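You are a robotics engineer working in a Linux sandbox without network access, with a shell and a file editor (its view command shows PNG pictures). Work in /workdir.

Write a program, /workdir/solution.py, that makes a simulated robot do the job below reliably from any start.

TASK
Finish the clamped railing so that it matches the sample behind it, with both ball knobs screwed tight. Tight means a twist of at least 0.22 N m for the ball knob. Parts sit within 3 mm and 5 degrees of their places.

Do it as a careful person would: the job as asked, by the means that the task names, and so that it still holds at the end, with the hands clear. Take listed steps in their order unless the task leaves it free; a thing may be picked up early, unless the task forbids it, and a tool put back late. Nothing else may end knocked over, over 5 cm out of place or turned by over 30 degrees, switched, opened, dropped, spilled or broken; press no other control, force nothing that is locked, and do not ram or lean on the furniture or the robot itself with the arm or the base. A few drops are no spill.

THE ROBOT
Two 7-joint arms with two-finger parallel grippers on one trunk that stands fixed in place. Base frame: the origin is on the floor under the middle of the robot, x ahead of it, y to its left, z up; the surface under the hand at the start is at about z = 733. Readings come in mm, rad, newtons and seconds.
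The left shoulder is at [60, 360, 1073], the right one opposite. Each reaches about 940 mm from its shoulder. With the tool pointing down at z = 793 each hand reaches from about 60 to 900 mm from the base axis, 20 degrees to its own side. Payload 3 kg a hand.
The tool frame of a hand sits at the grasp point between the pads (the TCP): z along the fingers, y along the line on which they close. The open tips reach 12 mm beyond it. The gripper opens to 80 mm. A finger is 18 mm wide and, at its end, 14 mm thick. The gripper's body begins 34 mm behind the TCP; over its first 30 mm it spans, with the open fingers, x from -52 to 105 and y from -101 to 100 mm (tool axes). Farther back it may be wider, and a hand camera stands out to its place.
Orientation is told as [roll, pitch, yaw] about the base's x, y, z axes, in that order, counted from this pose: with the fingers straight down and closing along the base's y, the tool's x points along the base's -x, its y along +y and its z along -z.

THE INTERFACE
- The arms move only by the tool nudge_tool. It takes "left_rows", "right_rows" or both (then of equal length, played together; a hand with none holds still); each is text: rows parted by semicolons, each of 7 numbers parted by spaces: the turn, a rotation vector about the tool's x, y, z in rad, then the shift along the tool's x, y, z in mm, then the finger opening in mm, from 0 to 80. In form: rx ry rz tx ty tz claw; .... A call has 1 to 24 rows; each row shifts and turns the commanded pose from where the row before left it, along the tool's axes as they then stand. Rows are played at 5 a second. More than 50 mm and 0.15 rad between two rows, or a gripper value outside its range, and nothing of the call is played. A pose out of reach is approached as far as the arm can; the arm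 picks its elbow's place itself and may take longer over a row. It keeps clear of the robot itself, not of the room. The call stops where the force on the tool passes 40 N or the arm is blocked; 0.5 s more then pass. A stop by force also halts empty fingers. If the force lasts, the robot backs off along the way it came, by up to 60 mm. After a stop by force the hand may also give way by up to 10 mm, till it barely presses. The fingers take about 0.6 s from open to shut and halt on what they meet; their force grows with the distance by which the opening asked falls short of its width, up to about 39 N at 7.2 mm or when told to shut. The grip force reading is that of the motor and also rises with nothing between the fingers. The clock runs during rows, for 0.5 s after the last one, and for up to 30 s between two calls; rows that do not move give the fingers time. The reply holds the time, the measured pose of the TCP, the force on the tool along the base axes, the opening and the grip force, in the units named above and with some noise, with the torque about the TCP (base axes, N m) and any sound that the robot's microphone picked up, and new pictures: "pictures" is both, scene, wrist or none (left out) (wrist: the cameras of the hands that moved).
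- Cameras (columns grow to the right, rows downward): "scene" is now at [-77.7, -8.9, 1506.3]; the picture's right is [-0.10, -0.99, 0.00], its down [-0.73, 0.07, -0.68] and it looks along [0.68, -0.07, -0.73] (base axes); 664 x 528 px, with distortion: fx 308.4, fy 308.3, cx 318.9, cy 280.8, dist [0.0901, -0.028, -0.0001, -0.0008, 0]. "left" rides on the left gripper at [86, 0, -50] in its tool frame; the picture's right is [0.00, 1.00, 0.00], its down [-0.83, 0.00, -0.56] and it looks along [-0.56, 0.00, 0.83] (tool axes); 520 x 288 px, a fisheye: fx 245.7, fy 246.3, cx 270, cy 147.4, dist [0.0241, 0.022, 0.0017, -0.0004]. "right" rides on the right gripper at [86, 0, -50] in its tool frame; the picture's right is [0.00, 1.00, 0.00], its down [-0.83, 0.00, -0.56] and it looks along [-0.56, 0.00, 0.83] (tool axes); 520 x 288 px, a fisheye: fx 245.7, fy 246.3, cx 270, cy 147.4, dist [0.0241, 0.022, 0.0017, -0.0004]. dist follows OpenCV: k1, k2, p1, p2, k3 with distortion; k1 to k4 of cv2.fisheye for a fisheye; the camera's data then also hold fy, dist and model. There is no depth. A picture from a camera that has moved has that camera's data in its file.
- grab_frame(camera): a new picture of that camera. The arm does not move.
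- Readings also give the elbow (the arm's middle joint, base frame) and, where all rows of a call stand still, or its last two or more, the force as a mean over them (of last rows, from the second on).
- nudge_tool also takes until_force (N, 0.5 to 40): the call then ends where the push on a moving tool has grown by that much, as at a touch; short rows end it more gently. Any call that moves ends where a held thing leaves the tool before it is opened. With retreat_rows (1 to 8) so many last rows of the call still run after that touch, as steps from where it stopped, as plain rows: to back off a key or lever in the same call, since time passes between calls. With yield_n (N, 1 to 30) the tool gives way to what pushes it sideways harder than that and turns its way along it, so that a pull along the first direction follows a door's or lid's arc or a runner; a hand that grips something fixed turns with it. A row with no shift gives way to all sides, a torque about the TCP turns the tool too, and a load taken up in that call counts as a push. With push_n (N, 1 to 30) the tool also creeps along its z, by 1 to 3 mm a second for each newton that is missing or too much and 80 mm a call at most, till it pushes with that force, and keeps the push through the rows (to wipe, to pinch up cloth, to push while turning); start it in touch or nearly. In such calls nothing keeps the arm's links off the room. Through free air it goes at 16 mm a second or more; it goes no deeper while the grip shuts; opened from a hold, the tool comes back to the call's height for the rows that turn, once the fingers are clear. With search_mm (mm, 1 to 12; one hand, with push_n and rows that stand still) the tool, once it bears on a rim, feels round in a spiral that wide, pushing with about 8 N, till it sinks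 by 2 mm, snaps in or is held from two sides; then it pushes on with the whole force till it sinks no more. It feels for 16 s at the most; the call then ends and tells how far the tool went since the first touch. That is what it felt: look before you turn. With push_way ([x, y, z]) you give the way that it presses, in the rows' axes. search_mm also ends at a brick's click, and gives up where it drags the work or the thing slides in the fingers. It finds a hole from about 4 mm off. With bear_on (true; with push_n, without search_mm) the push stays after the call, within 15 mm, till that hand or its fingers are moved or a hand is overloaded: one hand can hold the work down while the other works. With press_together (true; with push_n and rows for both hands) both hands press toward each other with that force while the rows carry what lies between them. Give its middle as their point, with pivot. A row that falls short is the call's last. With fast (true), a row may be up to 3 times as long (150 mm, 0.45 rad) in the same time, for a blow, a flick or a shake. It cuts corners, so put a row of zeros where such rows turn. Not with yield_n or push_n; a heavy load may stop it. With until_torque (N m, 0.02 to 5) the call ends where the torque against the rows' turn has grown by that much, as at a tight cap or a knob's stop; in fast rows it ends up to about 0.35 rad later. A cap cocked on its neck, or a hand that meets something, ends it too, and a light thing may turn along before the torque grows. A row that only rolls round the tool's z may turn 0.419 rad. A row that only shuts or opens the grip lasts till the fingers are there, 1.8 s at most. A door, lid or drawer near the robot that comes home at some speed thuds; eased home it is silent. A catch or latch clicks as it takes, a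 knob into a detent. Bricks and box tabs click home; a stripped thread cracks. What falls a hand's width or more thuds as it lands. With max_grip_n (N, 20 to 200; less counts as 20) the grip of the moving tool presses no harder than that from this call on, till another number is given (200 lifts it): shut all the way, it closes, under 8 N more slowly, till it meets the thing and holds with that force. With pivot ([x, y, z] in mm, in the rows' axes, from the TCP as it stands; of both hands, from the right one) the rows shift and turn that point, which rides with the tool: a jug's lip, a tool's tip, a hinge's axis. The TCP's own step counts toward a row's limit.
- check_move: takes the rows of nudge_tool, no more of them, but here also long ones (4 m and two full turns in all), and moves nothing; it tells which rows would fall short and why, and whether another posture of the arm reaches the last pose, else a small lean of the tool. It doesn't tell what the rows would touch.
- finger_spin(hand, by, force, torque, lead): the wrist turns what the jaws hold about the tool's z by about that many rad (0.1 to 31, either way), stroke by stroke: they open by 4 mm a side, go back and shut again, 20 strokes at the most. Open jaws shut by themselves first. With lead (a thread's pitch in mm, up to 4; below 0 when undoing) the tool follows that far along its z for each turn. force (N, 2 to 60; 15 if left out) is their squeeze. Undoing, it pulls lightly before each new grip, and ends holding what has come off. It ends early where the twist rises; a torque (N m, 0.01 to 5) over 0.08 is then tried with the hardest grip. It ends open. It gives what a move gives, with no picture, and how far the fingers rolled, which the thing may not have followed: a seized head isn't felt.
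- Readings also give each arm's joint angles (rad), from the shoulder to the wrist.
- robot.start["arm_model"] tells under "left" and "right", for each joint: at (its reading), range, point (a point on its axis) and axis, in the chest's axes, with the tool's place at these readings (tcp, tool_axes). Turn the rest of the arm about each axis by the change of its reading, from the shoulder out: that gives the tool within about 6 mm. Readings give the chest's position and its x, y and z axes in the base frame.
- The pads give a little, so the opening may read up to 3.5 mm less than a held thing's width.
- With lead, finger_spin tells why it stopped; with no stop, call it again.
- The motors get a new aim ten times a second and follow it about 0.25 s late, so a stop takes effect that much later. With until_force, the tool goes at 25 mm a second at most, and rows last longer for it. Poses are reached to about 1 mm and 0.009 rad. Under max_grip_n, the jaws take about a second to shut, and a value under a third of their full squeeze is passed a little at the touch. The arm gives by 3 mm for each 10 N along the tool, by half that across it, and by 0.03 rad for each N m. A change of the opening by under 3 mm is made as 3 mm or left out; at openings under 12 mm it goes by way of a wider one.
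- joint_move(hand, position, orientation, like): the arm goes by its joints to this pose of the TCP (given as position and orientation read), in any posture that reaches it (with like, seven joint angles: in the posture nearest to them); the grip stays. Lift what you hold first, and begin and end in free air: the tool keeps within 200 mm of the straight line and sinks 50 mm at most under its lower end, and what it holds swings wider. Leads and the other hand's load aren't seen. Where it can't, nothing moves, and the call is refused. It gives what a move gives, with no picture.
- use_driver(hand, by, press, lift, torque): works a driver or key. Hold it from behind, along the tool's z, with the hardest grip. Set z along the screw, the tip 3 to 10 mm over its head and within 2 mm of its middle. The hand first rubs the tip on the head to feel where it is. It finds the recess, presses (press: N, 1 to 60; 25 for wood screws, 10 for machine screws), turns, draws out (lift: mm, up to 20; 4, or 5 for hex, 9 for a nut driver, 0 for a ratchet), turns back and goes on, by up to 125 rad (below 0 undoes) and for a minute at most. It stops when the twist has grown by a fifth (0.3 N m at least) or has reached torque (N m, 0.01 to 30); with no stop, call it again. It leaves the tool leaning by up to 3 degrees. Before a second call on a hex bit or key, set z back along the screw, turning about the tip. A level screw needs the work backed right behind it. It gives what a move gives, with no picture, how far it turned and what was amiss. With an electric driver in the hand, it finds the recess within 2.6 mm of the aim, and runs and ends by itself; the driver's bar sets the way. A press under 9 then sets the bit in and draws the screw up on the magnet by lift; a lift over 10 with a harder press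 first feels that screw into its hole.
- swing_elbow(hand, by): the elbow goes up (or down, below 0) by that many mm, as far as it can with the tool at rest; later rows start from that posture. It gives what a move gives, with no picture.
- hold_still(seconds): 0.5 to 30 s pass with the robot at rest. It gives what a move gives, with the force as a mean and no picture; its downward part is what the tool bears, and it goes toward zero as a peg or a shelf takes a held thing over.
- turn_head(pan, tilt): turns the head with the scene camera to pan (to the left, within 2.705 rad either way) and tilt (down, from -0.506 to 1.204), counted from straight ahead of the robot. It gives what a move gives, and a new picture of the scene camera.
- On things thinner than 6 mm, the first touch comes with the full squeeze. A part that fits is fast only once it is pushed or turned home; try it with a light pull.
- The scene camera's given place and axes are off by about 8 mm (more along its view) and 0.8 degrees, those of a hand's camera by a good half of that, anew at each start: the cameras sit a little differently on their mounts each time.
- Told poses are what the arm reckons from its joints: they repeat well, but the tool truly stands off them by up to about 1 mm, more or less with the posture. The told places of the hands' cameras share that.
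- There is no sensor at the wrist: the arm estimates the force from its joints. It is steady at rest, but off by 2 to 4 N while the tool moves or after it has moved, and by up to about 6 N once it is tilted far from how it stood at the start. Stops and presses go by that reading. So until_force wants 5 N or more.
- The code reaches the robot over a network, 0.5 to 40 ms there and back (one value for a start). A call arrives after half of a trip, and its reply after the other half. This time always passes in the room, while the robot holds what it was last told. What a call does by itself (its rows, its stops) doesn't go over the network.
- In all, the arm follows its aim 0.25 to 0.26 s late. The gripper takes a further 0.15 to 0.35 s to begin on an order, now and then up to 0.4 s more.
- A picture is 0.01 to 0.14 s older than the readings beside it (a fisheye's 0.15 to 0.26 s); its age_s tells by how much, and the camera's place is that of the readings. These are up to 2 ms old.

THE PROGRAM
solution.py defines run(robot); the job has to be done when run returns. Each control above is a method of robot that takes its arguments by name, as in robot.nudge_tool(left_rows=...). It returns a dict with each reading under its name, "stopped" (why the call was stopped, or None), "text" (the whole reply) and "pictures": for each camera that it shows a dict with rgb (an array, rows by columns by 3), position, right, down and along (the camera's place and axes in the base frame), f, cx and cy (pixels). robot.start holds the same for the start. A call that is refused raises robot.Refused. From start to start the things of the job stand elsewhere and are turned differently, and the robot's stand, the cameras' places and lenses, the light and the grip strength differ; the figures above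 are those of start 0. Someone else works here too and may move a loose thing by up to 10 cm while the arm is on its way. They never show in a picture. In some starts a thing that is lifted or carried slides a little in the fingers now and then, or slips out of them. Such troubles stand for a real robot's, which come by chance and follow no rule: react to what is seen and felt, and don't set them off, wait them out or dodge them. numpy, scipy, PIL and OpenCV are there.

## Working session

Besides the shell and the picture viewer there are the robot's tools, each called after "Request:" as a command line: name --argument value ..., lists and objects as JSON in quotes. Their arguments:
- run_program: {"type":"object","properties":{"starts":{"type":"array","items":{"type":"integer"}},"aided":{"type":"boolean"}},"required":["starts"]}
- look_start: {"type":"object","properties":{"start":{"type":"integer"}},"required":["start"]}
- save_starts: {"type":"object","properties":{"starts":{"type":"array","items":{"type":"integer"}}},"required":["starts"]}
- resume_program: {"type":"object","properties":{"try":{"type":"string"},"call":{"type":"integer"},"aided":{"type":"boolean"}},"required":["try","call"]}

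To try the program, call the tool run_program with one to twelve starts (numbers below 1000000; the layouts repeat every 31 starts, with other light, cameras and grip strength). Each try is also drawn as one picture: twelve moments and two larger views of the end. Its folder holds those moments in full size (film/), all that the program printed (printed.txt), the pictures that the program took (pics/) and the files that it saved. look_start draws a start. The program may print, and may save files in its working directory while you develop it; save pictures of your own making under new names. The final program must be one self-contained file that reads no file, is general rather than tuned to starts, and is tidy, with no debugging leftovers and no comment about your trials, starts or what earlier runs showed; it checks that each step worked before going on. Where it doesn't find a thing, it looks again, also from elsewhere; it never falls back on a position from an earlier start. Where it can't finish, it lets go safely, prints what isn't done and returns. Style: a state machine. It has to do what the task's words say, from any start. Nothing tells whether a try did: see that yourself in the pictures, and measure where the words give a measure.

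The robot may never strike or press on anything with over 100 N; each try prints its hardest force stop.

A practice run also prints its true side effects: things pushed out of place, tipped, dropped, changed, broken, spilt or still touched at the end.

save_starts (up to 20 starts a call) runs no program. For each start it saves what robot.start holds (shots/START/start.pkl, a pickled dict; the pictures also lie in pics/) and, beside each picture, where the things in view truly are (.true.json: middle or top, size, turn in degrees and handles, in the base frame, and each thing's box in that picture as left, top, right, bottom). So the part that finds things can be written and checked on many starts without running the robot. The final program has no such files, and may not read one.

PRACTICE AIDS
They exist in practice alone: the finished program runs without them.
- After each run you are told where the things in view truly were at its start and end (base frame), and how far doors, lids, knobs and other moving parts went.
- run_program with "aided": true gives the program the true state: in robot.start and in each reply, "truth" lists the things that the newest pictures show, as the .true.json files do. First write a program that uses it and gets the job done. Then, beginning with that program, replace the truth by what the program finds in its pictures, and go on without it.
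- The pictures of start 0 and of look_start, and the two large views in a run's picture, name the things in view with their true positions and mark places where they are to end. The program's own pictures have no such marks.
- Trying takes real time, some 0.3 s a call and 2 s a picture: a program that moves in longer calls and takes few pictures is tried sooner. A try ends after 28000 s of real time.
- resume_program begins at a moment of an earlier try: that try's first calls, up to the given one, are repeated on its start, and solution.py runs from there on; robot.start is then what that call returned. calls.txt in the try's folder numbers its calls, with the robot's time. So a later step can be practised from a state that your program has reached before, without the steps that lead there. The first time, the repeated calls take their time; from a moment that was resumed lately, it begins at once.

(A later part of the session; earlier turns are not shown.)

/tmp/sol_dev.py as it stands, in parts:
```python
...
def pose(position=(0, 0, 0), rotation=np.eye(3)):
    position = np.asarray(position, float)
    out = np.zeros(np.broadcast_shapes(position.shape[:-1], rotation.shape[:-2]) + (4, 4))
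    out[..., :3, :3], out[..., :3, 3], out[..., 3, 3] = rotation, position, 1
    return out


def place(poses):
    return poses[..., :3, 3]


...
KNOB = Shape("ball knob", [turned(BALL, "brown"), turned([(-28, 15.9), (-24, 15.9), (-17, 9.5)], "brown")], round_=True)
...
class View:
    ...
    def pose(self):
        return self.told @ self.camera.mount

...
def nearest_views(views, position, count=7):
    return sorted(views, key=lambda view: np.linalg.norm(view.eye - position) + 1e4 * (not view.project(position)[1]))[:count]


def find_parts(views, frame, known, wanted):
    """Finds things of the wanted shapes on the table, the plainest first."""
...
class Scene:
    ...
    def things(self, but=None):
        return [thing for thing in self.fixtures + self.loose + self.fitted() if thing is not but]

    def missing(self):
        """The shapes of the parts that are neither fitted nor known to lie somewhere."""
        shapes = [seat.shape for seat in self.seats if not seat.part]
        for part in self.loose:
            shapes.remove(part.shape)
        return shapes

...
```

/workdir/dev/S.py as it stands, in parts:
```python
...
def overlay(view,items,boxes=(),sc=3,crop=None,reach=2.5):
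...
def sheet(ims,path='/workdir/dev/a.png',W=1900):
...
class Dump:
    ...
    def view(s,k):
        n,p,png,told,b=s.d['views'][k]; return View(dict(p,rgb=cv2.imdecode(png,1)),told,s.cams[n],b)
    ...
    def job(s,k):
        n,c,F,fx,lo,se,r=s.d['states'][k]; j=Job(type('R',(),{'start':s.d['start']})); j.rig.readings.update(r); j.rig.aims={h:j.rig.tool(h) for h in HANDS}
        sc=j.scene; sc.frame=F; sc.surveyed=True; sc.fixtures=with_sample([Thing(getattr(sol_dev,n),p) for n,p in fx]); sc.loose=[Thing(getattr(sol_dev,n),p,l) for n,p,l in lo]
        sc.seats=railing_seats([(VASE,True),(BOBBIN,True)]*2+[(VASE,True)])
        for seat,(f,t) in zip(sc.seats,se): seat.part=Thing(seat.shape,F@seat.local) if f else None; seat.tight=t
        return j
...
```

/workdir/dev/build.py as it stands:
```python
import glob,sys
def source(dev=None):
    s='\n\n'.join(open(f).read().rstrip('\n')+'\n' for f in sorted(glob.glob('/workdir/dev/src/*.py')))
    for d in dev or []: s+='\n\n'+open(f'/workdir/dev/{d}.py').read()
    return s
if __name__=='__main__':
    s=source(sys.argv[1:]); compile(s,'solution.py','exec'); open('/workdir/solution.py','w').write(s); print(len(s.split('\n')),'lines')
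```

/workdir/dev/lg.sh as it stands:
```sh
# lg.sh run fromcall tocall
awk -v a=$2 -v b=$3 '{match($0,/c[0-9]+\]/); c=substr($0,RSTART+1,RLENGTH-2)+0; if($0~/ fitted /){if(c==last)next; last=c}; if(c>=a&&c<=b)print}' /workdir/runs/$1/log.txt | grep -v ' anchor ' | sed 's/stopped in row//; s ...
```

```bash
cd /workdir/runs; sed -n 520,552p 021_start2/log.txt | grep -v "fit#" | cut -c1-200; sed -n 141,146p 021_start2/log.txt | cut -c1-200;  sed -n 205,214p 021_start2/log.txt | cut -c1-200; sed -n 244,250p 021_start2/log.txt | cut -c1-200; sed -n 280,287p 021_start2/log.txt | cut -c1-200
```

```text
[1907s c878]     nudge_tool right {'until_force': 8} -> stopped in row 9 (right hand): the force on the tool changed by as much as was asked; the commanded pose now lies on the row's line, as far alon
[1907s c878]     lower -> 0.3
[1914s c882] CHOOSE
[1917s c884] PICK ball knob [ 707.9 -499.6  760.8] r(0,90,t0)o63s2.8 seat 
[1934s c894] CARRY
[1938s c895] FIT ball knob [ 707.4 -500.   856. ] r(0,90,t-0)o62s2.5 seat 
[1947s c901]     nudge_tool right {'until_force': 10} -> stopped in row 5 (right hand): the force on the tool changed by as much as was asked; the commanded pose now lies on the row's line, as far alo
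[1947s c901]     lower -> 8.3
[1947s c901] SCREW
[2000s c902]     finger_spin right {'by': 14, 'force': 15, 'torque': 0.35, 'lead': 1.25} -> None [ 789.5 -278.6  979.3] F [ 0.7 -1.1 -1. ] w 57.6 13.998  
[2064s c903]     finger_spin right {'by': 14, 'force': 15, 'torque': 0.35, 'lead': 1.25} -> None [ 789.6 -278.3  976.9] F [-0.2 -2.9 -0.9] w 57.5 13.998  
[2115s c904]     finger_spin right {'by': 14, 'force': 15, 'torque': 0.35, 'lead': 1.25} -> the twist at the wrist rose to the torque asked for [ 789.7 -278.5  975. ] F [ 0.1 -1.8 -2.2] w 57.8 9.774  
[2128s c905]     finger_spin right {'by': 14, 'force': 15, 'torque': 0.35, 'lead': 1.25} -> the twist at the wrist rose to the torque asked for [ 789.6 -278.6  975.5] F [-0.2 -1.4 -1.7] w 57.8 0.017  
[2134s c910] CHOOSE
[2144s c914] SURVEY
[2254s c961]     cpu 30
[2254s c961] CHOOSE
[2254s c962] SURVEY
[2372s c1010]     cpu 27
[2372s c1010] CHOOSE
[2372s c1011] SURVEY
[2490s c1059]     cpu 29
[2490s c1059] CHOOSE
[890s c411] PICK ball knob [ 535.9 -432.7  750.8] r(0,90,t0)o63s2.8 seat 
[905s c413]       fit#71 refit KNOB [150] sup 0.68 n 36 err 0.7 moved [ 2.7 -2.  -0. ] 3.3
[908s c415]       fit#72 refit KNOB [150, 151] sup 0.66 n 71 err 0.6 moved [-0.6  1.   0.4] 1.3
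[919s c421]       fit#73 fitted KNOB [152] sup 0.33 n 8 err 0.9 moved [0.4 0.6 1.4] 1.6
[919s c421]       fit#74 fitted KNOB [152] sup 0.48 n 11 err 0.8 moved [-1.1  0.7  1.2] 1.8
[919s c421]       fit#75 fitted KNOB [152] sup 0.27 n 7 err 1.0 moved [-0.8  0.3  0.9] 1.3
[931s c426]       fit#132 fitted KNOB [153, 154] sup 0.26 n 5 err 1.2 moved [-0.7 -3.2 -2.7] 4.4
[931s c426]       fit#133 fitted KNOB [153, 154] sup 0.61 n 14 err 0.9 moved [-2.5 -0.8 -4.8] 5.6
[931s c426]       fit#134 fitted KNOB [153, 154] sup 0.10 n 2 err 1.5 moved [-0.1 -0.  -0.2] 0.2
[931s c426]       fit#135 fitted KNOB [153, 154] sup 0.45 n 9 err 1.0 moved [-0.8  1.5 -1.6] 2.4
[931s c426]       fit#136 fitted KNOB [153, 154] sup 0.12 n 3 err 1.5 moved [-0.1 -0.1  0.1] 0.2
[931s c426]       fit#137 fitted KNOB [153, 154] sup 0.83 n 19 err 0.8 moved [0.3 3.1 3.1] 4.5
[931s c426] SETBACK the ball knob lies too far askew in the fingers
[931s c426] BACK_OFF
[941s c430]       fit#138 fitted KNOB [155] sup 0.53 n 9 err 0.7 moved [-0.4 -2.7 -1.1] 3.0
[941s c430]       fit#139 fitted KNOB [155] sup 0.50 n 9 err 1.0 moved [-0.8 -1.4  0.5] 1.7
[941s c430]       fit#169 fitted KNOB [155] sup 0.11 n 2 err 1.4 moved [1.  2.3 0.7] 2.7
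[941s c430]       fit#170 fitted KNOB [155] sup 0.06 n 1 err 1.5 moved [-1.  -0.8 -1. ] 1.6
[941s c430] CARRY
[941s c430] SETBACK there is no place for the ball knob
[941s c430] BACK_OFF
[948s c433]       fit#171 fitted KNOB [156] sup 0.52 n 12 err 0.5 moved [-0.1 -2.7 -1.6] 3.3
[948s c433]       fit#172 fitted KNOB [156] sup 0.42 n 8 err 0.7 moved [-0.6 -1.5 -0.9] 1.8
[948s c433]       fit#202 fitted KNOB [156] sup 0.15 n 4 err 1.5 moved [1.8 3.8 2.2] 5.0
[948s c433]       fit#203 fitted KNOB [156] sup 0.05 n 1 err 1.5 moved [ 0.  -2.4 -1.2] 2.8
[948s c433] SET_FREE
[956s c435]     nudge_tool right {'until_force': 8} -> stopped in row 14 (right hand): the force on the tool changed by as much as was asked; the commanded pose now lies on the row's line, as far alon
[963s c438] SURVEY
[1078s c488]     cpu 34
[1078s c488] CHOOSE
[1078s c489] PICK ball knob [ 665.3 -288.5  752.6] r(0,10,t0)o63s1.3  
```

View /workdir/runs/021_start2/film.png

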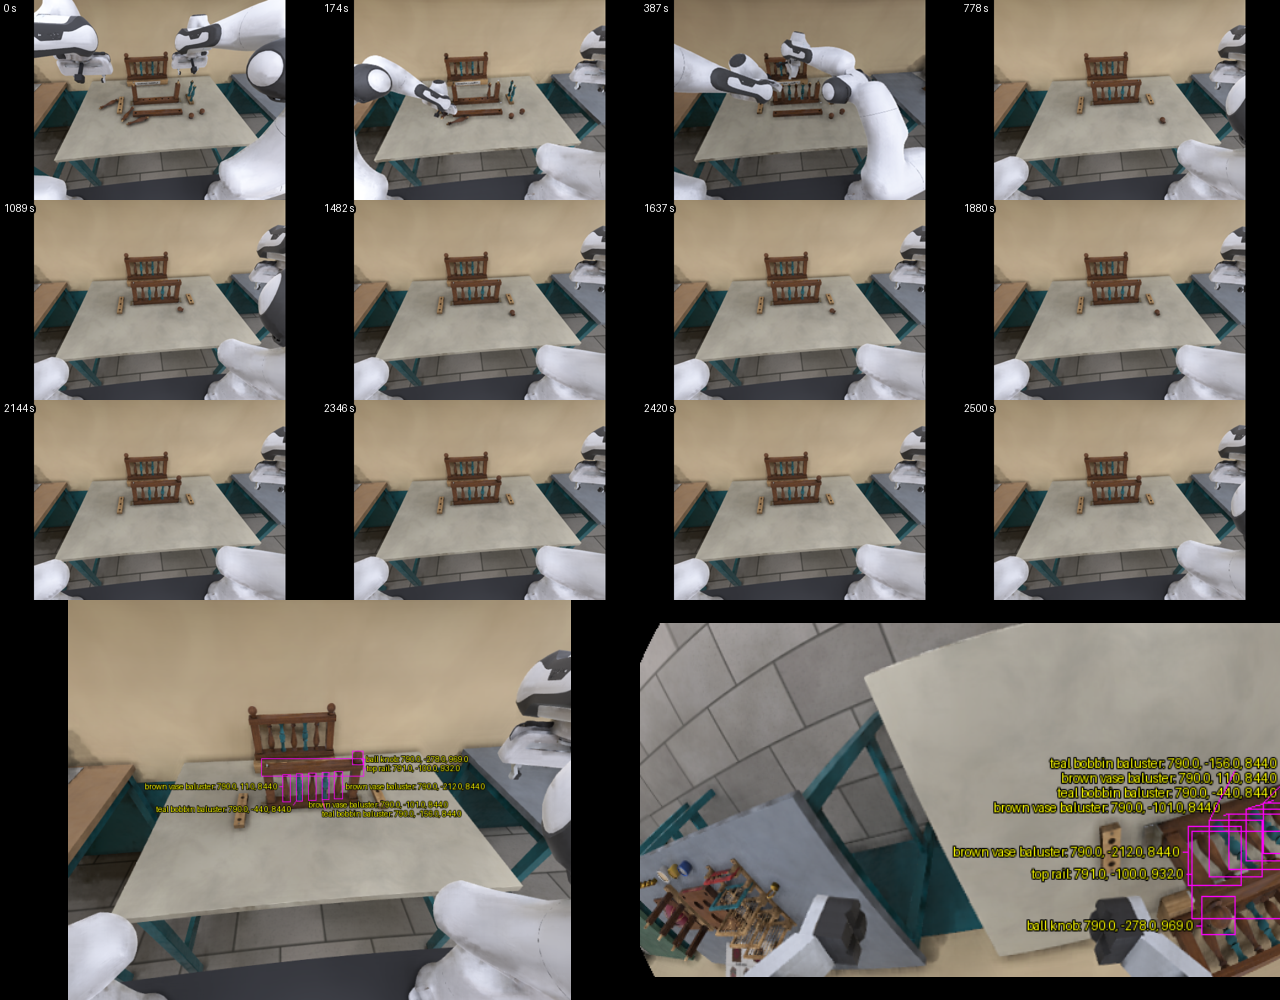

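```bash
cd /workdir/dev; export OMP_NUM_THREADS=1 OPENBLAS_NUM_THREADS=1; cat > t51.py <<'EOF'
from S import *
D=Dump('021_start2'); ims=[]
for call,(a,b) in ((347,(105,125)),(411,(129,149)),(489,(157,177))):
    k=[k for k,s in enumerate(D.d['states']) if s[1]==call][0]; j=D.job(k); sc=j.scene
    print('was',[(place(t.pose),t.pose[:3,2]) for t in sc.loose]); sc.loose=[]
    V=[D.view(i) for i in range(a,a+7)]; t0=time.time()
    f=find_parts(V,sc.frame,sc.things(),sc.missing()); print([(place(t.pose),t.pose[:3,2]) for t in f],time.time()-t0)
    for t in f: ims+=[overlay(v,[(KNOB,t.pose)],sc.things(),sc=5,crop=15) for v in nearest_views(V,place(t.pose),4)]
sheet(ims)
EOF
python3 t51.py; cat /tmp/o1
```

```text
was [(array([ 620.81, -451.89,  752.61]), array([-0.13, -0.97,  0.19]))]
[(array([ 620.63, -452.06,  752.53]), array([-0.15, -0.97,  0.19]))] 7.102875232696533
was [(array([ 535.85, -432.72,  750.8 ]), array([ 0.45, -0.31,  0.84]))]
[(array([ 537.08, -433.13,  752.37]), array([ 0.98, -0.05,  0.19]))] 7.461249589920044
was [(array([ 665.32, -288.54,  752.64]), array([0.47, 0.86, 0.19]))]
[(array([ 665.01, -287.64,  751.87]), array([0.45, 0.87, 0.19]))] 8.086474895477295
0 SHOVE[-12.  -3.]brr(-31,-29,t-1)o0s0.1 brr(-71,0,t-6)o40s0.5_ brl> brl> brl_ brl> ter> ter> tor> bar> bar> DONE 33s
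2 brl> brl_ brr> brl> ter> ter> tor> bar> bar_ bal> DONE 15s
```

```bash
cd /workdir; python3 dev/build.py tail_log; python3 -c "import ast;ast.parse(open('solution.py').read())"; tail -3 solution.py
```

```text
2313 lines
            if _tm.process_time()-t0>15: _log(f'    cpu {_tm.process_time()-t0:.0f}')
    finally:
        _pk.dump({'views':_V,'fits':_FITS,'states':states,'cams':{n:(c.white,c.offset) for n,c in job.rig.cameras.items()},'start':dict(job.rig.readings,**_J['start'])},open('dump.pkl','wb'))
```

Request:
run_program --starts '[1,8,25,27,2,10,17,18,21,22,23,29]' --aided true

```text
start 1: the program ran to its end; ended at 1354 s after 444 calls; force stops 0; side effects: none; picture: runs/025_start1/film.png
truly, at the start (base frame, mm): brown vase baluster middle [828.0, 330.0, 749.0], turned -107.0 degrees; teal bobbin baluster middle [660.0, -310.0, 828.0], turned -90.0 degrees; brown vase baluster middle [519.0, 285.0, 749.0], turned -155.0 degrees; teal bobbin baluster middle [730.0, -310.0, 828.0], turned -90.0 degrees; brown vase baluster middle [799.0, -90.0, 749.0], turned -19.0 degrees; top rail middle [561.0, -32.0, 746.0], turned -73.0 degrees; ball knob middle [517.0, -275.0, 757.0], turned -87.0 degrees; ball knob middle [484.0, -357.0, 757.0], turned -65.0 degrees
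truly, at the end (base frame, mm): brown vase baluster middle [690.0, 0.0, 844.0], turned 47.0 degrees; teal bobbin baluster middle [690.0, 56.0, 844.0], turned -60.0 degrees; brown vase baluster middle [690.0, 112.0, 844.0], turned 79.0 degrees; teal bobbin baluster middle [690.0, -56.0, 844.0], turned -43.0 degrees; brown vase baluster middle [690.0, -112.0, 844.0], turned 93.0 degrees; top rail middle [689.0, 0.0, 932.0], turned -90.0 degrees; ball knob middle [690.0, -178.0, 969.0], turned -82.0 degrees; ball knob middle [690.0, 178.0, 969.0], turned -37.0 degrees
Setback: the fingertips did not find the top of the brown baluster.
Setback: the fingertips did not find the top of the brown baluster.
The railing is finished and both ball knobs are tight.

start 8: the program ran to its end; ended at 1272 s after 347 calls; force stops 0; side effects: none; picture: runs/025_start8/film.png
truly, at the start (base frame, mm): brown vase baluster middle [641.0, 12.0, 749.0], turned 92.0 degrees; teal bobbin baluster middle [710.0, -560.0, 828.0], turned -90.0 degrees; brown vase baluster middle [849.0, -32.0, 749.0], turned 63.0 degrees; teal bobbin baluster middle [780.0, -560.0, 828.0], turned -90.0 degrees; brown vase baluster middle [843.0, -255.0, 749.0], turned 8.0 degrees; top rail middle [595.0, -256.0, 746.0], turned -108.0 degrees; ball knob middle [557.0, -508.0, 757.0], turned -108.0 degrees; ball knob middle [588.0, -599.0, 757.0], turned -131.0 degrees
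truly, at the end (base frame, mm): brown vase baluster middle [740.0, -362.0, 844.0], turned -46.0 degrees; teal bobbin baluster middle [740.0, -194.0, 844.0], turned -26.0 degrees; brown vase baluster middle [740.0, -138.0, 844.0], turned 120.0 degrees; teal bobbin baluster middle [740.0, -306.0, 844.0], turned -30.0 degrees; brown vase baluster middle [740.0, -250.0, 844.0], turned -156.0 degrees; top rail middle [740.0, -251.0, 932.0], turned -90.0 degrees; ball knob middle [740.0, -72.0, 969.0], turned -74.0 degrees; ball knob middle [740.0, -428.0, 969.0], turned -114.0 degrees
Setback: the brown baluster did not stay where it was laid.
The railing is finished and both ball knobs are tight.

start 25: the program ran to its end; ended at 785 s after 343 calls; force stops 0; side effects: none; picture: runs/025_start25/film.png
truly, at the start (base frame, mm): brown vase baluster middle [728.0, 306.0, 749.0], turned -48.0 degrees; teal bobbin baluster middle [760.0, -410.0, 828.0], turned -90.0 degrees; brown vase baluster middle [613.0, 11.0, 749.0], turned 174.0 degrees; teal bobbin baluster middle [830.0, -410.0, 828.0], turned -90.0 degrees; brown vase baluster middle [855.0, -22.0, 749.0], turned -12.0 degrees; top rail middle [699.0, -35.0, 746.0], turned -95.0 degrees; ball knob middle [577.0, -239.0, 757.0], turned -112.0 degrees; ball knob middle [632.0, -490.0, 757.0], turned -128.0 degrees
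truly, at the end (base frame, mm): brown vase baluster middle [790.0, 12.0, 844.0], turned -172.0 degrees; teal bobbin baluster middle [790.0, -156.0, 844.0], turned -43.0 degrees; brown vase baluster middle [790.0, -212.0, 844.0], turned 36.0 degrees; teal bobbin baluster middle [790.0, -44.0, 844.0], turned 154.0 degrees; brown vase baluster middle [882.0, -30.0, 749.0], turned 158.0 degrees; top rail middle [530.0, 59.0, 746.0], turned -105.0 degrees; ball knob middle [577.0, -239.0, 757.0], turned -112.0 degrees; ball knob middle [632.0, -490.0, 757.0], turned -128.0 degrees
Setback: the fingertips did not find the top of the brown baluster.
Setback: the right hand did not get there: stopped in row 8 (right hand): the held thing left the tool; the commanded pose is now the measured one.
Not done: a brown baluster is not in its place; a top rail is not in its place; a ball knob is not in its place; a ball knob is not in its place.

start 27: the program ran to its end; ended at 685 s after 253 calls; force stops 0; side effects: none; picture: runs/025_start27/film.png
truly, at the start (base frame, mm): brown vase baluster middle [668.0, 274.0, 749.0], turned 92.0 degrees; teal bobbin baluster middle [710.0, -310.0, 828.0], turned -90.0 degrees; brown vase baluster middle [508.0, 210.0, 749.0], turned 125.0 degrees; teal bobbin baluster middle [780.0, -310.0, 828.0], turned -90.0 degrees; brown vase baluster middle [811.0, 18.0, 749.0], turned 9.0 degrees; top rail middle [586.0, 30.0, 746.0], turned -88.0 degrees; ball knob middle [616.0, -264.0, 757.0], turned -95.0 degrees; ball knob middle [601.0, -362.0, 757.0], turned -142.0 degrees
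truly, at the end (base frame, mm): brown vase baluster middle [740.0, -112.0, 844.0], turned 43.0 degrees; teal bobbin baluster middle [740.0, -56.0, 844.0], turned -48.0 degrees; brown vase baluster middle [740.0, 111.0, 844.0], turned 113.0 degrees; teal bobbin baluster middle [739.0, 56.0, 844.0], turned -48.0 degrees; brown vase baluster middle [806.0, 44.0, 749.0], turned 9.0 degrees; top rail middle [586.0, 30.0, 746.0], turned -88.0 degrees; ball knob middle [616.0, -264.0, 757.0], turned -95.0 degrees; ball knob middle [601.0, -362.0, 757.0], turned -142.0 degrees
Not done: a brown baluster is not in its place; a top rail is not in its place; a ball knob is not in its place; a ball knob is not in its place.

start 2: the program ran to its end; ended at 1097 s after 399 calls; force stops 0; side effects: none; picture: runs/025_start2/film.png
truly, at the start (base frame, mm): brown vase baluster middle [573.0, 61.0, 749.0], turned -162.0 degrees; teal bobbin baluster middle [760.0, -410.0, 828.0], turned -90.0 degrees; brown vase baluster middle [654.0, 141.0, 749.0], turned 63.0 degrees; teal bobbin baluster middle [830.0, -410.0, 828.0], turned -90.0 degrees; brown vase baluster middle [785.0, 309.0, 749.0], turned -146.0 degrees; top rail middle [644.0, -100.0, 746.0], turned -91.0 degrees; ball knob middle [581.0, -359.0, 757.0], turned 12.0 degrees; ball knob middle [620.0, -459.0, 757.0], turned -52.0 degrees
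truly, at the end (base frame, mm): brown vase baluster middle [790.0, -100.0, 844.0], turned 27.0 degrees; teal bobbin baluster middle [789.0, -156.0, 844.0], turned -36.0 degrees; brown vase baluster middle [789.0, 11.0, 844.0], turned 117.0 degrees; teal bobbin baluster middle [790.0, -44.0, 844.0], turned -65.0 degrees; brown vase baluster middle [790.0, -212.0, 844.0], turned 66.0 degrees; top rail middle [790.0, -100.0, 932.0], turned -90.0 degrees; ball knob middle [737.0, -180.0, 752.0], turned -158.0 degrees; ball knob middle [790.0, -278.0, 969.0], turned -45.0 degrees
Setback: the right hand did not get there: stopped in row 8 (right hand): the held thing left the tool; the commanded pose is now the measured one.
Setback: the left hand did not get there: stopped in row 11 (left hand): the held thing left the tool; the commanded pose is now the measured one.
Not done: a ball knob is not in its place.

start 10: the program ran to its end; ended at 1127 s after 330 calls; force stops 0; side effects: none; picture: runs/025_start10/film.png
truly, at the start (base frame, mm): brown vase baluster middle [626.0, 177.0, 749.0], turned 1.0 degrees; teal bobbin baluster middle [660.0, -310.0, 828.0], turned -90.0 degrees; brown vase baluster middle [823.0, 57.0, 749.0], turned -55.0 degrees; teal bobbin baluster middle [730.0, -310.0, 828.0], turned -90.0 degrees; brown vase baluster middle [779.0, 128.0, 749.0], turned -20.0 degrees; top rail middle [546.0, 5.0, 746.0], turned -77.0 degrees; ball knob middle [543.0, -256.0, 757.0], turned -65.0 degrees; ball knob middle [553.0, -329.0, 757.0], turned 48.0 degrees
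truly, at the end (base frame, mm): brown vase baluster middle [690.0, 112.0, 844.0], turned 125.0 degrees; teal bobbin baluster middle [690.0, 56.0, 844.0], turned -54.0 degrees; brown vase baluster middle [690.0, -112.0, 844.0], turned 88.0 degrees; teal bobbin baluster middle [690.0, -56.0, 844.0], turned -49.0 degrees; brown vase baluster middle [690.0, 0.0, 844.0], turned -155.0 degrees; top rail middle [690.0, 0.0, 932.0], turned -90.0 degrees; ball knob middle [690.0, 178.0, 969.0], turned -46.0 degrees; ball knob middle [690.0, -178.0, 969.0], turned 83.0 degrees
The railing is finished and both ball knobs are tight.

start 17: the program ran to its end; ended at 982 s after 280 calls; force stops 0; side effects: none; picture: runs/025_start17/film.png
truly, at the start (base frame, mm): brown vase baluster middle [468.0, 111.0, 749.0], turned 138.0 degrees; teal bobbin baluster middle [660.0, -410.0, 828.0], turned -90.0 degrees; brown vase baluster middle [554.0, 310.0, 749.0], turned 92.0 degrees; teal bobbin baluster middle [730.0, -410.0, 828.0], turned -90.0 degrees; brown vase baluster middle [497.0, 262.0, 749.0], turned -129.0 degrees; top rail middle [553.0, -96.0, 746.0], turned -95.0 degrees; ball knob middle [590.0, -368.0, 757.0], turned 66.0 degrees; ball knob middle [521.0, -488.0, 757.0], turned 12.0 degrees
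truly, at the end (base frame, mm): brown vase baluster middle [690.0, -212.0, 844.0], turned -52.0 degrees; teal bobbin baluster middle [690.0, -157.0, 844.0], turned -39.0 degrees; brown vase baluster middle [690.0, 12.0, 844.0], turned 118.0 degrees; teal bobbin baluster middle [690.0, -44.0, 844.0], turned -34.0 degrees; brown vase baluster middle [690.0, -100.0, 844.0], turned 46.0 degrees; top rail middle [689.0, -100.0, 932.0], turned -90.0 degrees; ball knob middle [690.0, 78.0, 969.0], turned 90.0 degrees; ball knob middle [690.0, -278.0, 969.0], turned 31.0 degrees
The railing is finished and both ball knobs are tight.

start 18: the program ran to its end; ended at 1018 s after 331 calls; force stops 0; side effects: none; picture: runs/025_start18/film.png
truly, at the start (base frame, mm): brown vase baluster middle [617.0, 81.0, 749.0], turned 119.0 degrees; teal bobbin baluster middle [660.0, -460.0, 828.0], turned -90.0 degrees; brown vase baluster middle [541.0, 211.0, 749.0], turned 78.0 degrees; teal bobbin baluster middle [730.0, -460.0, 828.0], turned -90.0 degrees; brown vase baluster middle [626.0, 246.0, 749.0], turned 75.0 degrees; top rail middle [461.0, -85.0, 746.0], turned 127.0 degrees; ball knob middle [454.0, -308.0, 757.0], turned 64.0 degrees; ball knob middle [482.0, -418.0, 757.0], turned -113.0 degrees; finished railing sample middle [949.0, -163.0, 892.0], turned -106.0 degrees
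truly, at the end (base frame, mm): brown vase baluster middle [690.0, -150.0, 844.0], turned 24.0 degrees; teal bobbin baluster middle [690.0, -206.0, 844.0], turned -38.0 degrees; brown vase baluster middle [690.0, -38.0, 844.0], turned 124.0 degrees; teal bobbin baluster middle [690.0, -94.0, 844.0], turned -43.0 degrees; brown vase baluster middle [690.0, -262.0, 844.0], turned 34.0 degrees; top rail middle [690.0, -149.0, 932.0], turned 90.0 degrees; ball knob middle [690.0, 28.0, 969.0], turned 89.0 degrees; ball knob middle [690.0, -328.0, 969.0], turned -105.0 degrees
Setback: the fingers met something beside the top rail.
The railing is finished and both ball knobs are tight.

start 21: the program ran to its end; ended at 1087 s after 339 calls; force stops 0; side effects: none; picture: runs/025_start21/film.png
truly, at the start (base frame, mm): brown vase baluster middle [819.0, -222.0, 749.0], turned -64.0 degrees; teal bobbin baluster middle [660.0, -710.0, 828.0], turned -90.0 degrees; brown vase baluster middle [638.0, -215.0, 749.0], turned 149.0 degrees; teal bobbin baluster middle [730.0, -710.0, 828.0], turned -90.0 degrees; brown vase baluster middle [814.0, -58.0, 749.0], turned 51.0 degrees; top rail middle [532.0, -338.0, 746.0], turned -79.0 degrees; ball knob middle [424.0, -552.0, 757.0], turned 60.0 degrees; ball knob middle [515.0, -787.0, 757.0], turned 85.0 degrees
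truly, at the end (base frame, mm): brown vase baluster middle [690.0, -512.0, 844.0], turned 29.0 degrees; teal bobbin baluster middle [690.0, -344.0, 844.0], turned -19.0 degrees; brown vase baluster middle [690.0, -400.0, 844.0], turned 153.0 degrees; teal bobbin baluster middle [690.0, -456.0, 844.0], turned -110.0 degrees; brown vase baluster middle [690.0, -288.0, 844.0], turned -143.0 degrees; top rail middle [690.0, -399.0, 932.0], turned -90.0 degrees; ball knob middle [690.0, -222.0, 969.0], turned 95.0 degrees; ball knob middle [690.0, -578.0, 969.0], turned 101.0 degrees
The railing is finished and both ball knobs are tight.

start 22: the program ran to its end; ended at 1093 s after 322 calls; force stops 0; side effects: none; picture: runs/025_start22/film.png
truly, at the start (base frame, mm): brown vase baluster middle [756.0, 82.0, 749.0], turned 174.0 degrees; teal bobbin baluster middle [660.0, -410.0, 828.0], turned -90.0 degrees; brown vase baluster middle [826.0, 183.0, 749.0], turned -142.0 degrees; teal bobbin baluster middle [730.0, -410.0, 828.0], turned -90.0 degrees; brown vase baluster middle [651.0, 309.0, 749.0], turned -112.0 degrees; top rail middle [502.0, -119.0, 746.0], turned 74.0 degrees; ball knob middle [511.0, -389.0, 757.0], turned -107.0 degrees; ball knob middle [522.0, -487.0, 757.0], turned -119.0 degrees
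truly, at the end (base frame, mm): brown vase baluster middle [690.0, -212.0, 844.0], turned -126.0 degrees; teal bobbin baluster middle [690.0, -157.0, 844.0], turned -40.0 degrees; brown vase baluster middle [690.0, -101.0, 844.0], turned 71.0 degrees; teal bobbin baluster middle [690.0, -45.0, 844.0], turned -38.0 degrees; brown vase baluster middle [690.0, 11.0, 844.0], turned 134.0 degrees; top rail middle [690.0, -100.0, 932.0], turned 90.0 degrees; ball knob middle [690.0, -278.0, 969.0], turned -103.0 degrees; ball knob middle [690.0, 78.0, 969.0], turned -82.0 degrees
The railing is finished and both ball knobs are tight.

start 23: the program ran to its end; ended at 1114 s after 372 calls; force stops 0; side effects: none; picture: runs/025_start23/film.png
truly, at the start (base frame, mm): brown vase baluster middle [775.0, 397.0, 749.0], turned -133.0 degrees; teal bobbin baluster middle [660.0, -310.0, 828.0], turned -90.0 degrees; brown vase baluster middle [659.0, 410.0, 749.0], turned 72.0 degrees; teal bobbin baluster middle [730.0, -310.0, 828.0], turned -90.0 degrees; brown vase baluster middle [806.0, 85.0, 749.0], turned 82.0 degrees; top rail middle [534.0, 91.0, 746.0], turned -109.0 degrees; ball knob middle [519.0, -207.0, 757.0], turned -90.0 degrees; ball knob middle [590.0, -310.0, 757.0], turned -74.0 degrees
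truly, at the end (base frame, mm): brown vase baluster middle [690.0, -1.0, 844.0], turned -21.0 degrees; teal bobbin baluster middle [690.0, -56.0, 844.0], turned -51.0 degrees; brown vase baluster middle [690.0, 112.0, 844.0], turned 136.0 degrees; teal bobbin baluster middle [690.0, 56.0, 844.0], turned -52.0 degrees; brown vase baluster middle [690.0, -112.0, 844.0], turned 64.0 degrees; top rail middle [690.0, 0.0, 932.0], turned -90.0 degrees; ball knob middle [690.0, -178.0, 969.0], turned -97.0 degrees; ball knob middle [690.0, 178.0, 969.0], turned -25.0 degrees
Setback: the ball knob, or a thing beside it, is no longer where it was.
The railing is finished and both ball knobs are tight.

start 29: the program ran to its end; ended at 1063 s after 332 calls; force stops 0; side effects: none; picture: runs/025_start29/film.png
truly, at the start (base frame, mm): brown vase baluster middle [741.0, 201.0, 749.0], turned 69.0 degrees; teal bobbin baluster middle [660.0, -510.0, 828.0], turned -90.0 degrees; brown vase baluster middle [768.0, -111.0, 749.0], turned 28.0 degrees; teal bobbin baluster middle [730.0, -510.0, 828.0], turned -90.0 degrees; brown vase baluster middle [838.0, 47.0, 749.0], turned 165.0 degrees; top rail middle [542.0, -216.0, 746.0], turned -82.0 degrees; ball knob middle [538.0, -471.0, 757.0], turned -117.0 degrees; ball knob middle [588.0, -564.0, 757.0], turned -79.0 degrees
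truly, at the end (base frame, mm): brown vase baluster middle [691.0, -200.0, 844.0], turned 26.0 degrees; teal bobbin baluster middle [690.0, -144.0, 844.0], turned -35.0 degrees; brown vase baluster middle [690.0, -312.0, 844.0], turned 36.0 degrees; teal bobbin baluster middle [690.0, -256.0, 844.0], turned -36.0 degrees; brown vase baluster middle [690.0, -88.0, 844.0], turned -109.0 degrees; top rail middle [690.0, -200.0, 932.0], turned -90.0 degrees; ball knob middle [690.0, -378.0, 969.0], turned -110.0 degrees; ball knob middle [690.0, -22.0, 969.0], turned -49.0 degrees
The railing is finished and both ball knobs are tight.
```

```bash
cd /workdir; cat /tmp/o1 | cut -c1-260; echo; bash dev/lg.sh 025_start27 50 130 190 | grep -v "fitted\|confirm" | head -70
```

```text
0 SHOVE[-12.  -3.]brr(-31,-29,t-1)o0s0.1 brr(-71,0,t-6)o40s0.5_ brl> brl> brl_ brl> ter> ter> tor> bar> bar> DONE 33s
2 brl> brl_ brr> brl> ter> ter> tor> bar> bar_ bal> DONE 15s
3 SHOVE[ -7. -12.]brr(-31,0,t-2)o0s1.3 SHOVE[-13. -11.]brr(37,29,t0)o0s0.7 brl_ brr> brl> brl_ brl> ter> ter> tor> bar> bar> DONE 30s
4 tol_ SHOVE[12.  1.]brl(-31,-14,t-1)o0s0.8 SHOVE[ 13. -11.]brl(37,0,t-2)o0s2.4 brr_ brl> brr> brl_ brl> ter> ter> tol> bar> bal> DONE 85s
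5 brr_ brl> brl_ brr> brl_ brl> ter> ter> tor> bar> bal> DONE 21s
6 brr_ brl(71,0,t-0)o50s0.9_ brl> brl> brl_ brl> ter> ter> tor> bar> bar_ bal> DONE 25s
7 brl_ brl> brl_ brr> brl_ brl> ter> ter> ^ tol> bar> bal> DONE 136s
9 brl_ brl> brr> brl> ter> ter> tor> bar> bal> DONE 55s
10 brl_ brl> brl_ brr> brl_ brr> ter> ter> tol> bar> bar_ bal> DONE 64s
11 brl_ brl> brl> brl_ brl> ter> ter> tor> bar> bar_ bal> DONE 34s
12 tol_ ^ SHOVE[  7. -47.]brl(-31,-14,t-2)o0s0.5 SHOVE[ 14. -95.]brr(-31,-14,t-2)o0s1.9 brr_ brr> brl_ brr> brl_ brl> ter> ter> tor> bar> bar_ bal> DONE 176s
13 brr_ ^ SHOVE[-12.  -3.]brl(37,14,t2)o0s-0.1 brr(36,15,t-12,k-20)o51s0.9_ SHOVE[ -7. -12.]brl(37,14,t-2)o0s2.1 SHOVE[-13. -11.]brr(37,0,t-2)o0s1.8 brl_ brl> brr> brl> ter> ter> tol> bar> bar_ bal> DONE 94s
14 brl> brr> brl_ brl> ter> ter> tol> bar> bar> DONE 14s
15 brr(-71,0,t-6)o34s0.7_ brr(36,0,t-6)o24s0.7_ brl> brl> brl> ter> ter> tor> bar> bar> DONE 18s
16 tol_ SHOVE[-12.   1.]brl(-31,14,t-1)o0s1.4 brr_ brl> brr> brl_ brl> ter> ter> tol> bar> bal> DONE 37s
17 brl> brl> brl_ brl> ter> ter> tor> bar> bar> DONE 16s
18 brl> brl_ brr> brr_ brl> ter> ter> ^ tor> bar> bal> DONE 35s
19 SHOVE[ -7. -10.]brl(37,-14,t1)o0s0.6 SHOVE[-17.  -2.]brl(37,-14,t1)o0s0.6 SHOVE[-13.   2.]brl(37,-14,t1)o0s1.1 SHOVE[-13.   2.]brl(37,-29,t2)o0s1.0 SHOVE[-26.   5.]brr(37,43,t-0)o0s0.9 brl> brl(71,30,t0)o50s0.8> brr_ brl> ter> ter> tor> bar> bar> DONE 105s
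20 brr(-71,0,t0)o34s0.9_ brr(-71,-15,t-1,k-32)o58s0.0_ brr> brr> brr(71,45,t0)o34s0.9> ter> ter> tor> bar> bar> DONE 25s
21 SHOVE[ 3. -5.]brr(37,29,t2)o0s2.1 ^ SHOVE[  5. -11.]brr(-31,0,t1)o0s0.7 brr(36,0,t24)o30s0.7_ brr> brr_ brr> brr_ brr> ter> ter> tor> bar> bar> DONE 78s
22 brl(-71,-30,t-6)o40s0.9_ brl> brl_ brr> brl_ brl> ter> ter> tor> bar> bar> DONE 20s
23 brl_ brl> brl_ brr> brl(71,30,t0)o40s0.7> ter> ter> tor> bar> bar_ bal> DONE 44s
24 brr_ brr(-31,0,t-16,k20)o46s0.6_ brr> brr> brr_ brr> ter> ter> tor> bar> bar> DONE 19s
26 brr_ brl_ brl> brl> brl_ brl> ter> ter> tol> bar> bar_ bal> DONE 23s
28 SHOVE[ 3. 96.]brr(37,0,t2)o0s2.4 SHOVE[-3. 84.]brr(37,43,t-2)o0s0.8 brl_ brl> brl_ brr> brl_ brr> ter> ter> tor> bar> bal> DONE 66s
29 brr(0,15,t0)o36s0.7_ brl(71,0,t-18)o40s0.7_ brl> brl> brl_ brl> ter> ter> tor> bar> bar> DONE 21s
30 brl> brr> brl> ter> ter> tol> bar> bar_ bal> DONE 14s

[125s c50] CARRY
[128s c51] LAY_DOWN brown baluster [669.1 274.9 843.1] l(-71,0,t-0)o49s2.4 
[131s c54] left {'until_force': 8} -> 8: FORCE [508.5 365.4 753.4] F [-0.9 -1.6 1.9] w 24.4 
[131s c54] lower -> -0.9
[138s c58] fit#5 refit VASE [24] sup 0.91 n 132 err 0.4 moved [-0.3 0.1 -0. ] 0.6
[138s c58] CHOOSE
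[141s c60] cpu 25
[141s c60] SHOVE brown baluster [810.5 18.4 748.3] l(-31,-14,t2)o0s0.2 ELBOW (array([ 4.9, 49.2, 0. ]), array([-1. , 48.4, 0. ]))
[173s c63] elbow [0.26, 1.0, 0.24, 1.1, -0.39, 0.86, 0.48] -> [0.26, 1.0, 0.24, 1.1, -0.39, 0.86, 0.48] pred [0.43, 0.98, -0.02, 1.12, -0.12, 0.83, 0.37] [ 0. -0.1 0. ]
[173s c64] fit#6 refit VASE [26] sup 0.87 n 131 err 0.3 moved [0.5 0.3 0. ] 0.8
[176s c66] fit#7 refit VASE [26, 27] sup 0.82 n 245 err 0.3 moved [0.6 0.4 0.2] 1.5
[180s c68] glide [810.3 47.5 785.4] at [810.7 47.8 785.5] F [ 1.2 -1.7 0.3]
[182s c69] left {'until_force': 8} -> 8: FORCE [811.9 47.7 780.5] F [ 1.1 -2.3 1.3] w 0.0 
[182s c69] glide [810.3 47.5 773.4] at [811.9 47.7 780.5] F [ 1.1 -2.3 1.3]
[184s c70] left {'until_force': 20} -> 11: FORCE [806.4 75.4 780.5] F [ 1.5 -1.9 1.9] w 0.0 
[186s c71] glide [806.4 75.4 788.5] at [806.4 76.2 787.5] F [ 2.8 -0.2 0.1]
[191s c73] fit#8 refit VASE [28] sup 0.87 n 133 err 0.3 moved [-5. 1.9 -0. ] 6.2
[191s c73] CHOOSE
[197s c76] cpu 48
[197s c76] PICK brown baluster [569.4 401.2 749.2] l(71,45,t0)o50s2.3 seat 
[230s c78] fit#9 refit VASE [30] sup 0.97 n 146 err 0.3 moved [ 0.1 -0.2 -0. ] 0.5
[234s c80] fit#10 refit VASE [30, 31] sup 0.96 n 268 err 0.3 moved [-0.1 0. -0.1] 0.3
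[245s c86] CARRY
[253s c88] FIT brown baluster [570.4 401.4 842.5] l(71,45,t-1)o50s2.4 seat 
[261s c93] lower -> 1.1
[261s c93] RELEASE
[268s c98] CHOOSE
[280s c102] cpu 35
[280s c102] PICK brown baluster [507.8 211.3 749.2] r(-31,0,t0)o57s2.6 
[315s c104] fit#18 refit VASE [38] sup 0.90 n 129 err 0.3 moved [-0.4 -0.7 -0.1] 1.1
[318s c106] fit#19 refit VASE [38, 39] sup 0.90 n 225 err 0.3 moved [-0.1 0.3 -0.2] 0.7
[329s c112] CARRY
[334s c113] LAY_DOWN brown baluster [506.9 210.7 841.8] r(-31,0,t-0)o57s2.4 
[338s c116] lower -> -2.7
[345s c120] fit#22 refit VASE [42] sup 0.86 n 127 err 0.3 moved [ 0.6 0.4 -0.1] 0.7
[345s c120] CHOOSE
[355s c124] cpu 31
[355s c124] PICK brown baluster [450.3 121.5 749.1] r(71,45,t0)o50s2.2 seat 
[393s c127] fit#23 refit VASE [44] sup 0.97 n 147 err 0.3 moved [-1.1 -0.4 -0.2] 1.4
[396s c129] fit#24 refit VASE [44, 45] sup 0.95 n 267 err 0.3 moved [ 0.7 -0.5 -0.4] 1.0
```

```bash
cd /workdir; bash dev/lg.sh 025_start25 50 215 190 | grep -v "fitted\|confirm" | head -90
```

```text
[116s c51] CARRY
[120s c52] LAY_DOWN top rail [698.9 -34.4 840.6] r(0,0,t-0)o71s2.4 
[123s c55] lower -> 0.1
[130s c59] fit#5 refit RAIL [24] sup 1.00 n 126 err 2.5 moved [ 0.4 -0.2 0. ] 0.5
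[130s c59] CHOOSE
[136s c62] cpu 15
[136s c62] SHOVE brown baluster [855.2 -21.7 748.2] r(37,29,t-2)o0s1.3 (array([11.7, -2.6, 0. ]), array([ 5.9, -1.3, 0. ]))
[159s c65] fit#6 refit VASE [26] sup 0.76 n 116 err 0.4 moved [ 0.4 0.1 -0. ] 0.5
[162s c67] fit#7 refit VASE [26, 27] sup 0.74 n 210 err 0.3 moved [-0.5 -0.2 0.1] 0.7
[166s c69] glide [845.9 -58.5 774.2] at [845.6 -59.2 774.1] F [-1.4 0.7 0.7]
[168s c70] right {'until_force': 8} -> 7: FORCE [846.6 -59. 771.4] F [-0.9 2.5 1.5] w 0.0 
[168s c70] glide [845.9 -58.5 762.2] at [846.6 -59. 771.4] F [-0.9 2.5 1.5]
[171s c72] glide [857.7 -61.5 778.1] at [858.1 -62.1 776.6] F [-0.8 0.9 0.2]
[175s c74] fit#8 refit VASE [28] sup 0.76 n 92 err 0.4 moved [-12. 1.5 -0. ] 13.7
[175s c74] CHOOSE
[183s c77] cpu 16
[183s c77] SHOVE brown baluster [848.1 -21.4 748.3] r(37,29,t-2)o0s1.5 (array([11.8, -2.4, 0. ]), array([ 5.9, -1.2, 0. ]))
[206s c80] fit#9 refit VASE [30] sup 0.76 n 110 err 0.4 moved [ 0.3 0.3 -0. ] 0.7
[210s c82] fit#10 refit VASE [30, 31] sup 0.79 n 210 err 0.3 moved [-0.8 -0.2 0. ] 1.0
[213s c84] glide [838.9 -58.3 774.1] at [838.7 -57.6 774.3] F [-1.8 1.2 0.6]
[216s c85] glide [838.9 -58.3 762.1] at [838.8 -57.9 762.1] F [-1.7 1.8 0.6]
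[216s c85] SETBACK the fingertips did not find the top of the brown baluster
[216s c85] BACK_OFF
[224s c89] SURVEY
[262s c108] CHOOSE
[262s c109] PICK brown baluster [613.4 11.1 748.6] l(71,30,t0)o40s1.0 seat 
[278s c111] fit#11 refit VASE [40] sup 0.95 n 123 err 0.3 moved [ 0.2 0.7 -0. ] 0.7
[282s c113] fit#12 refit VASE [40, 41] sup 0.96 n 225 err 0.3 moved [-0.4 0.2 -0.2] 1.0
[291s c119] CARRY
[300s c121] FIT brown baluster [612.8 11.9 842.5] l(71,30,t-0)o50s1.7 seat 
[311s c127] lower -> 0.3
[311s c127] RELEASE
[318s c132] CHOOSE
[333s c138] PICK brown baluster [727.6 305.8 748.5] l(-31,0,t-0)o57s2.6 
[342s c140] fit#20 refit VASE [48] sup 0.93 n 99 err 0.4 moved [1.3 0.5 0. ] 1.5
[345s c142] fit#21 refit VASE [48, 49] sup 0.95 n 191 err 0.3 moved [-0.5 0.3 -0.1] 0.8
[356s c148] CARRY
[359s c149] LAY_DOWN brown baluster [728. 306.3 844.8] l(-31,0,t0)o57s2.4 
[363s c152] left {'until_force': 8} -> 8: FORCE [556.2 316. 751.2] F [-0.1 -1. -0.9] w 32.3 
[363s c152] lower -> 0.5
[370s c156] fit#24 refit VASE [52] sup 0.99 n 111 err 0.4 moved [-1.2 0.4 -0. ] 1.5
[370s c156] CHOOSE
[373s c158] PICK brown baluster [528. 299.9 748.7] r(71,45,t0)o50s2.0 seat 
[386s c161] fit#25 refit VASE [54] sup 0.95 n 142 err 0.3 moved [ 0.5 0.1 -0. ] 0.6
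[390s c163] fit#26 refit VASE [54, 55] sup 0.91 n 266 err 0.3 moved [-0.2 0.2 -0.1] 0.4
[400s c169] CARRY
[412s c172] FIT brown baluster [528.4 299.9 842.7] r(71,45,t-0)o50s2.4 seat 
[419s c177] lower -> 0.1
[419s c177] RELEASE
[426s c182] CHOOSE
[436s c186] PICK teal baluster [ 830.2 -409.4 827.6] r(71,90,t-0)o50s2.5 seat 
[446s c188] fit#34 refit BOBBIN [62] sup 0.92 n 70 err 0.6 moved [ 0.1 -1. -0. ] 1.1
[450s c190] fit#35 refit BOBBIN [62, 63] sup 0.94 n 145 err 0.5 moved [ 0. 0.3 -0.1] 0.5
[460s c196] CARRY
[463s c197] right {} -> 8: the held thing left the tool [ 745. -303.1 1115.5] F [-3.1 2.1 -0.6] w 0.0 
[463s c197] SETBACK the right hand did not get there: 8: the held thing left the tool
[463s c197] BACK_OFF
[472s c201] SURVEY
```

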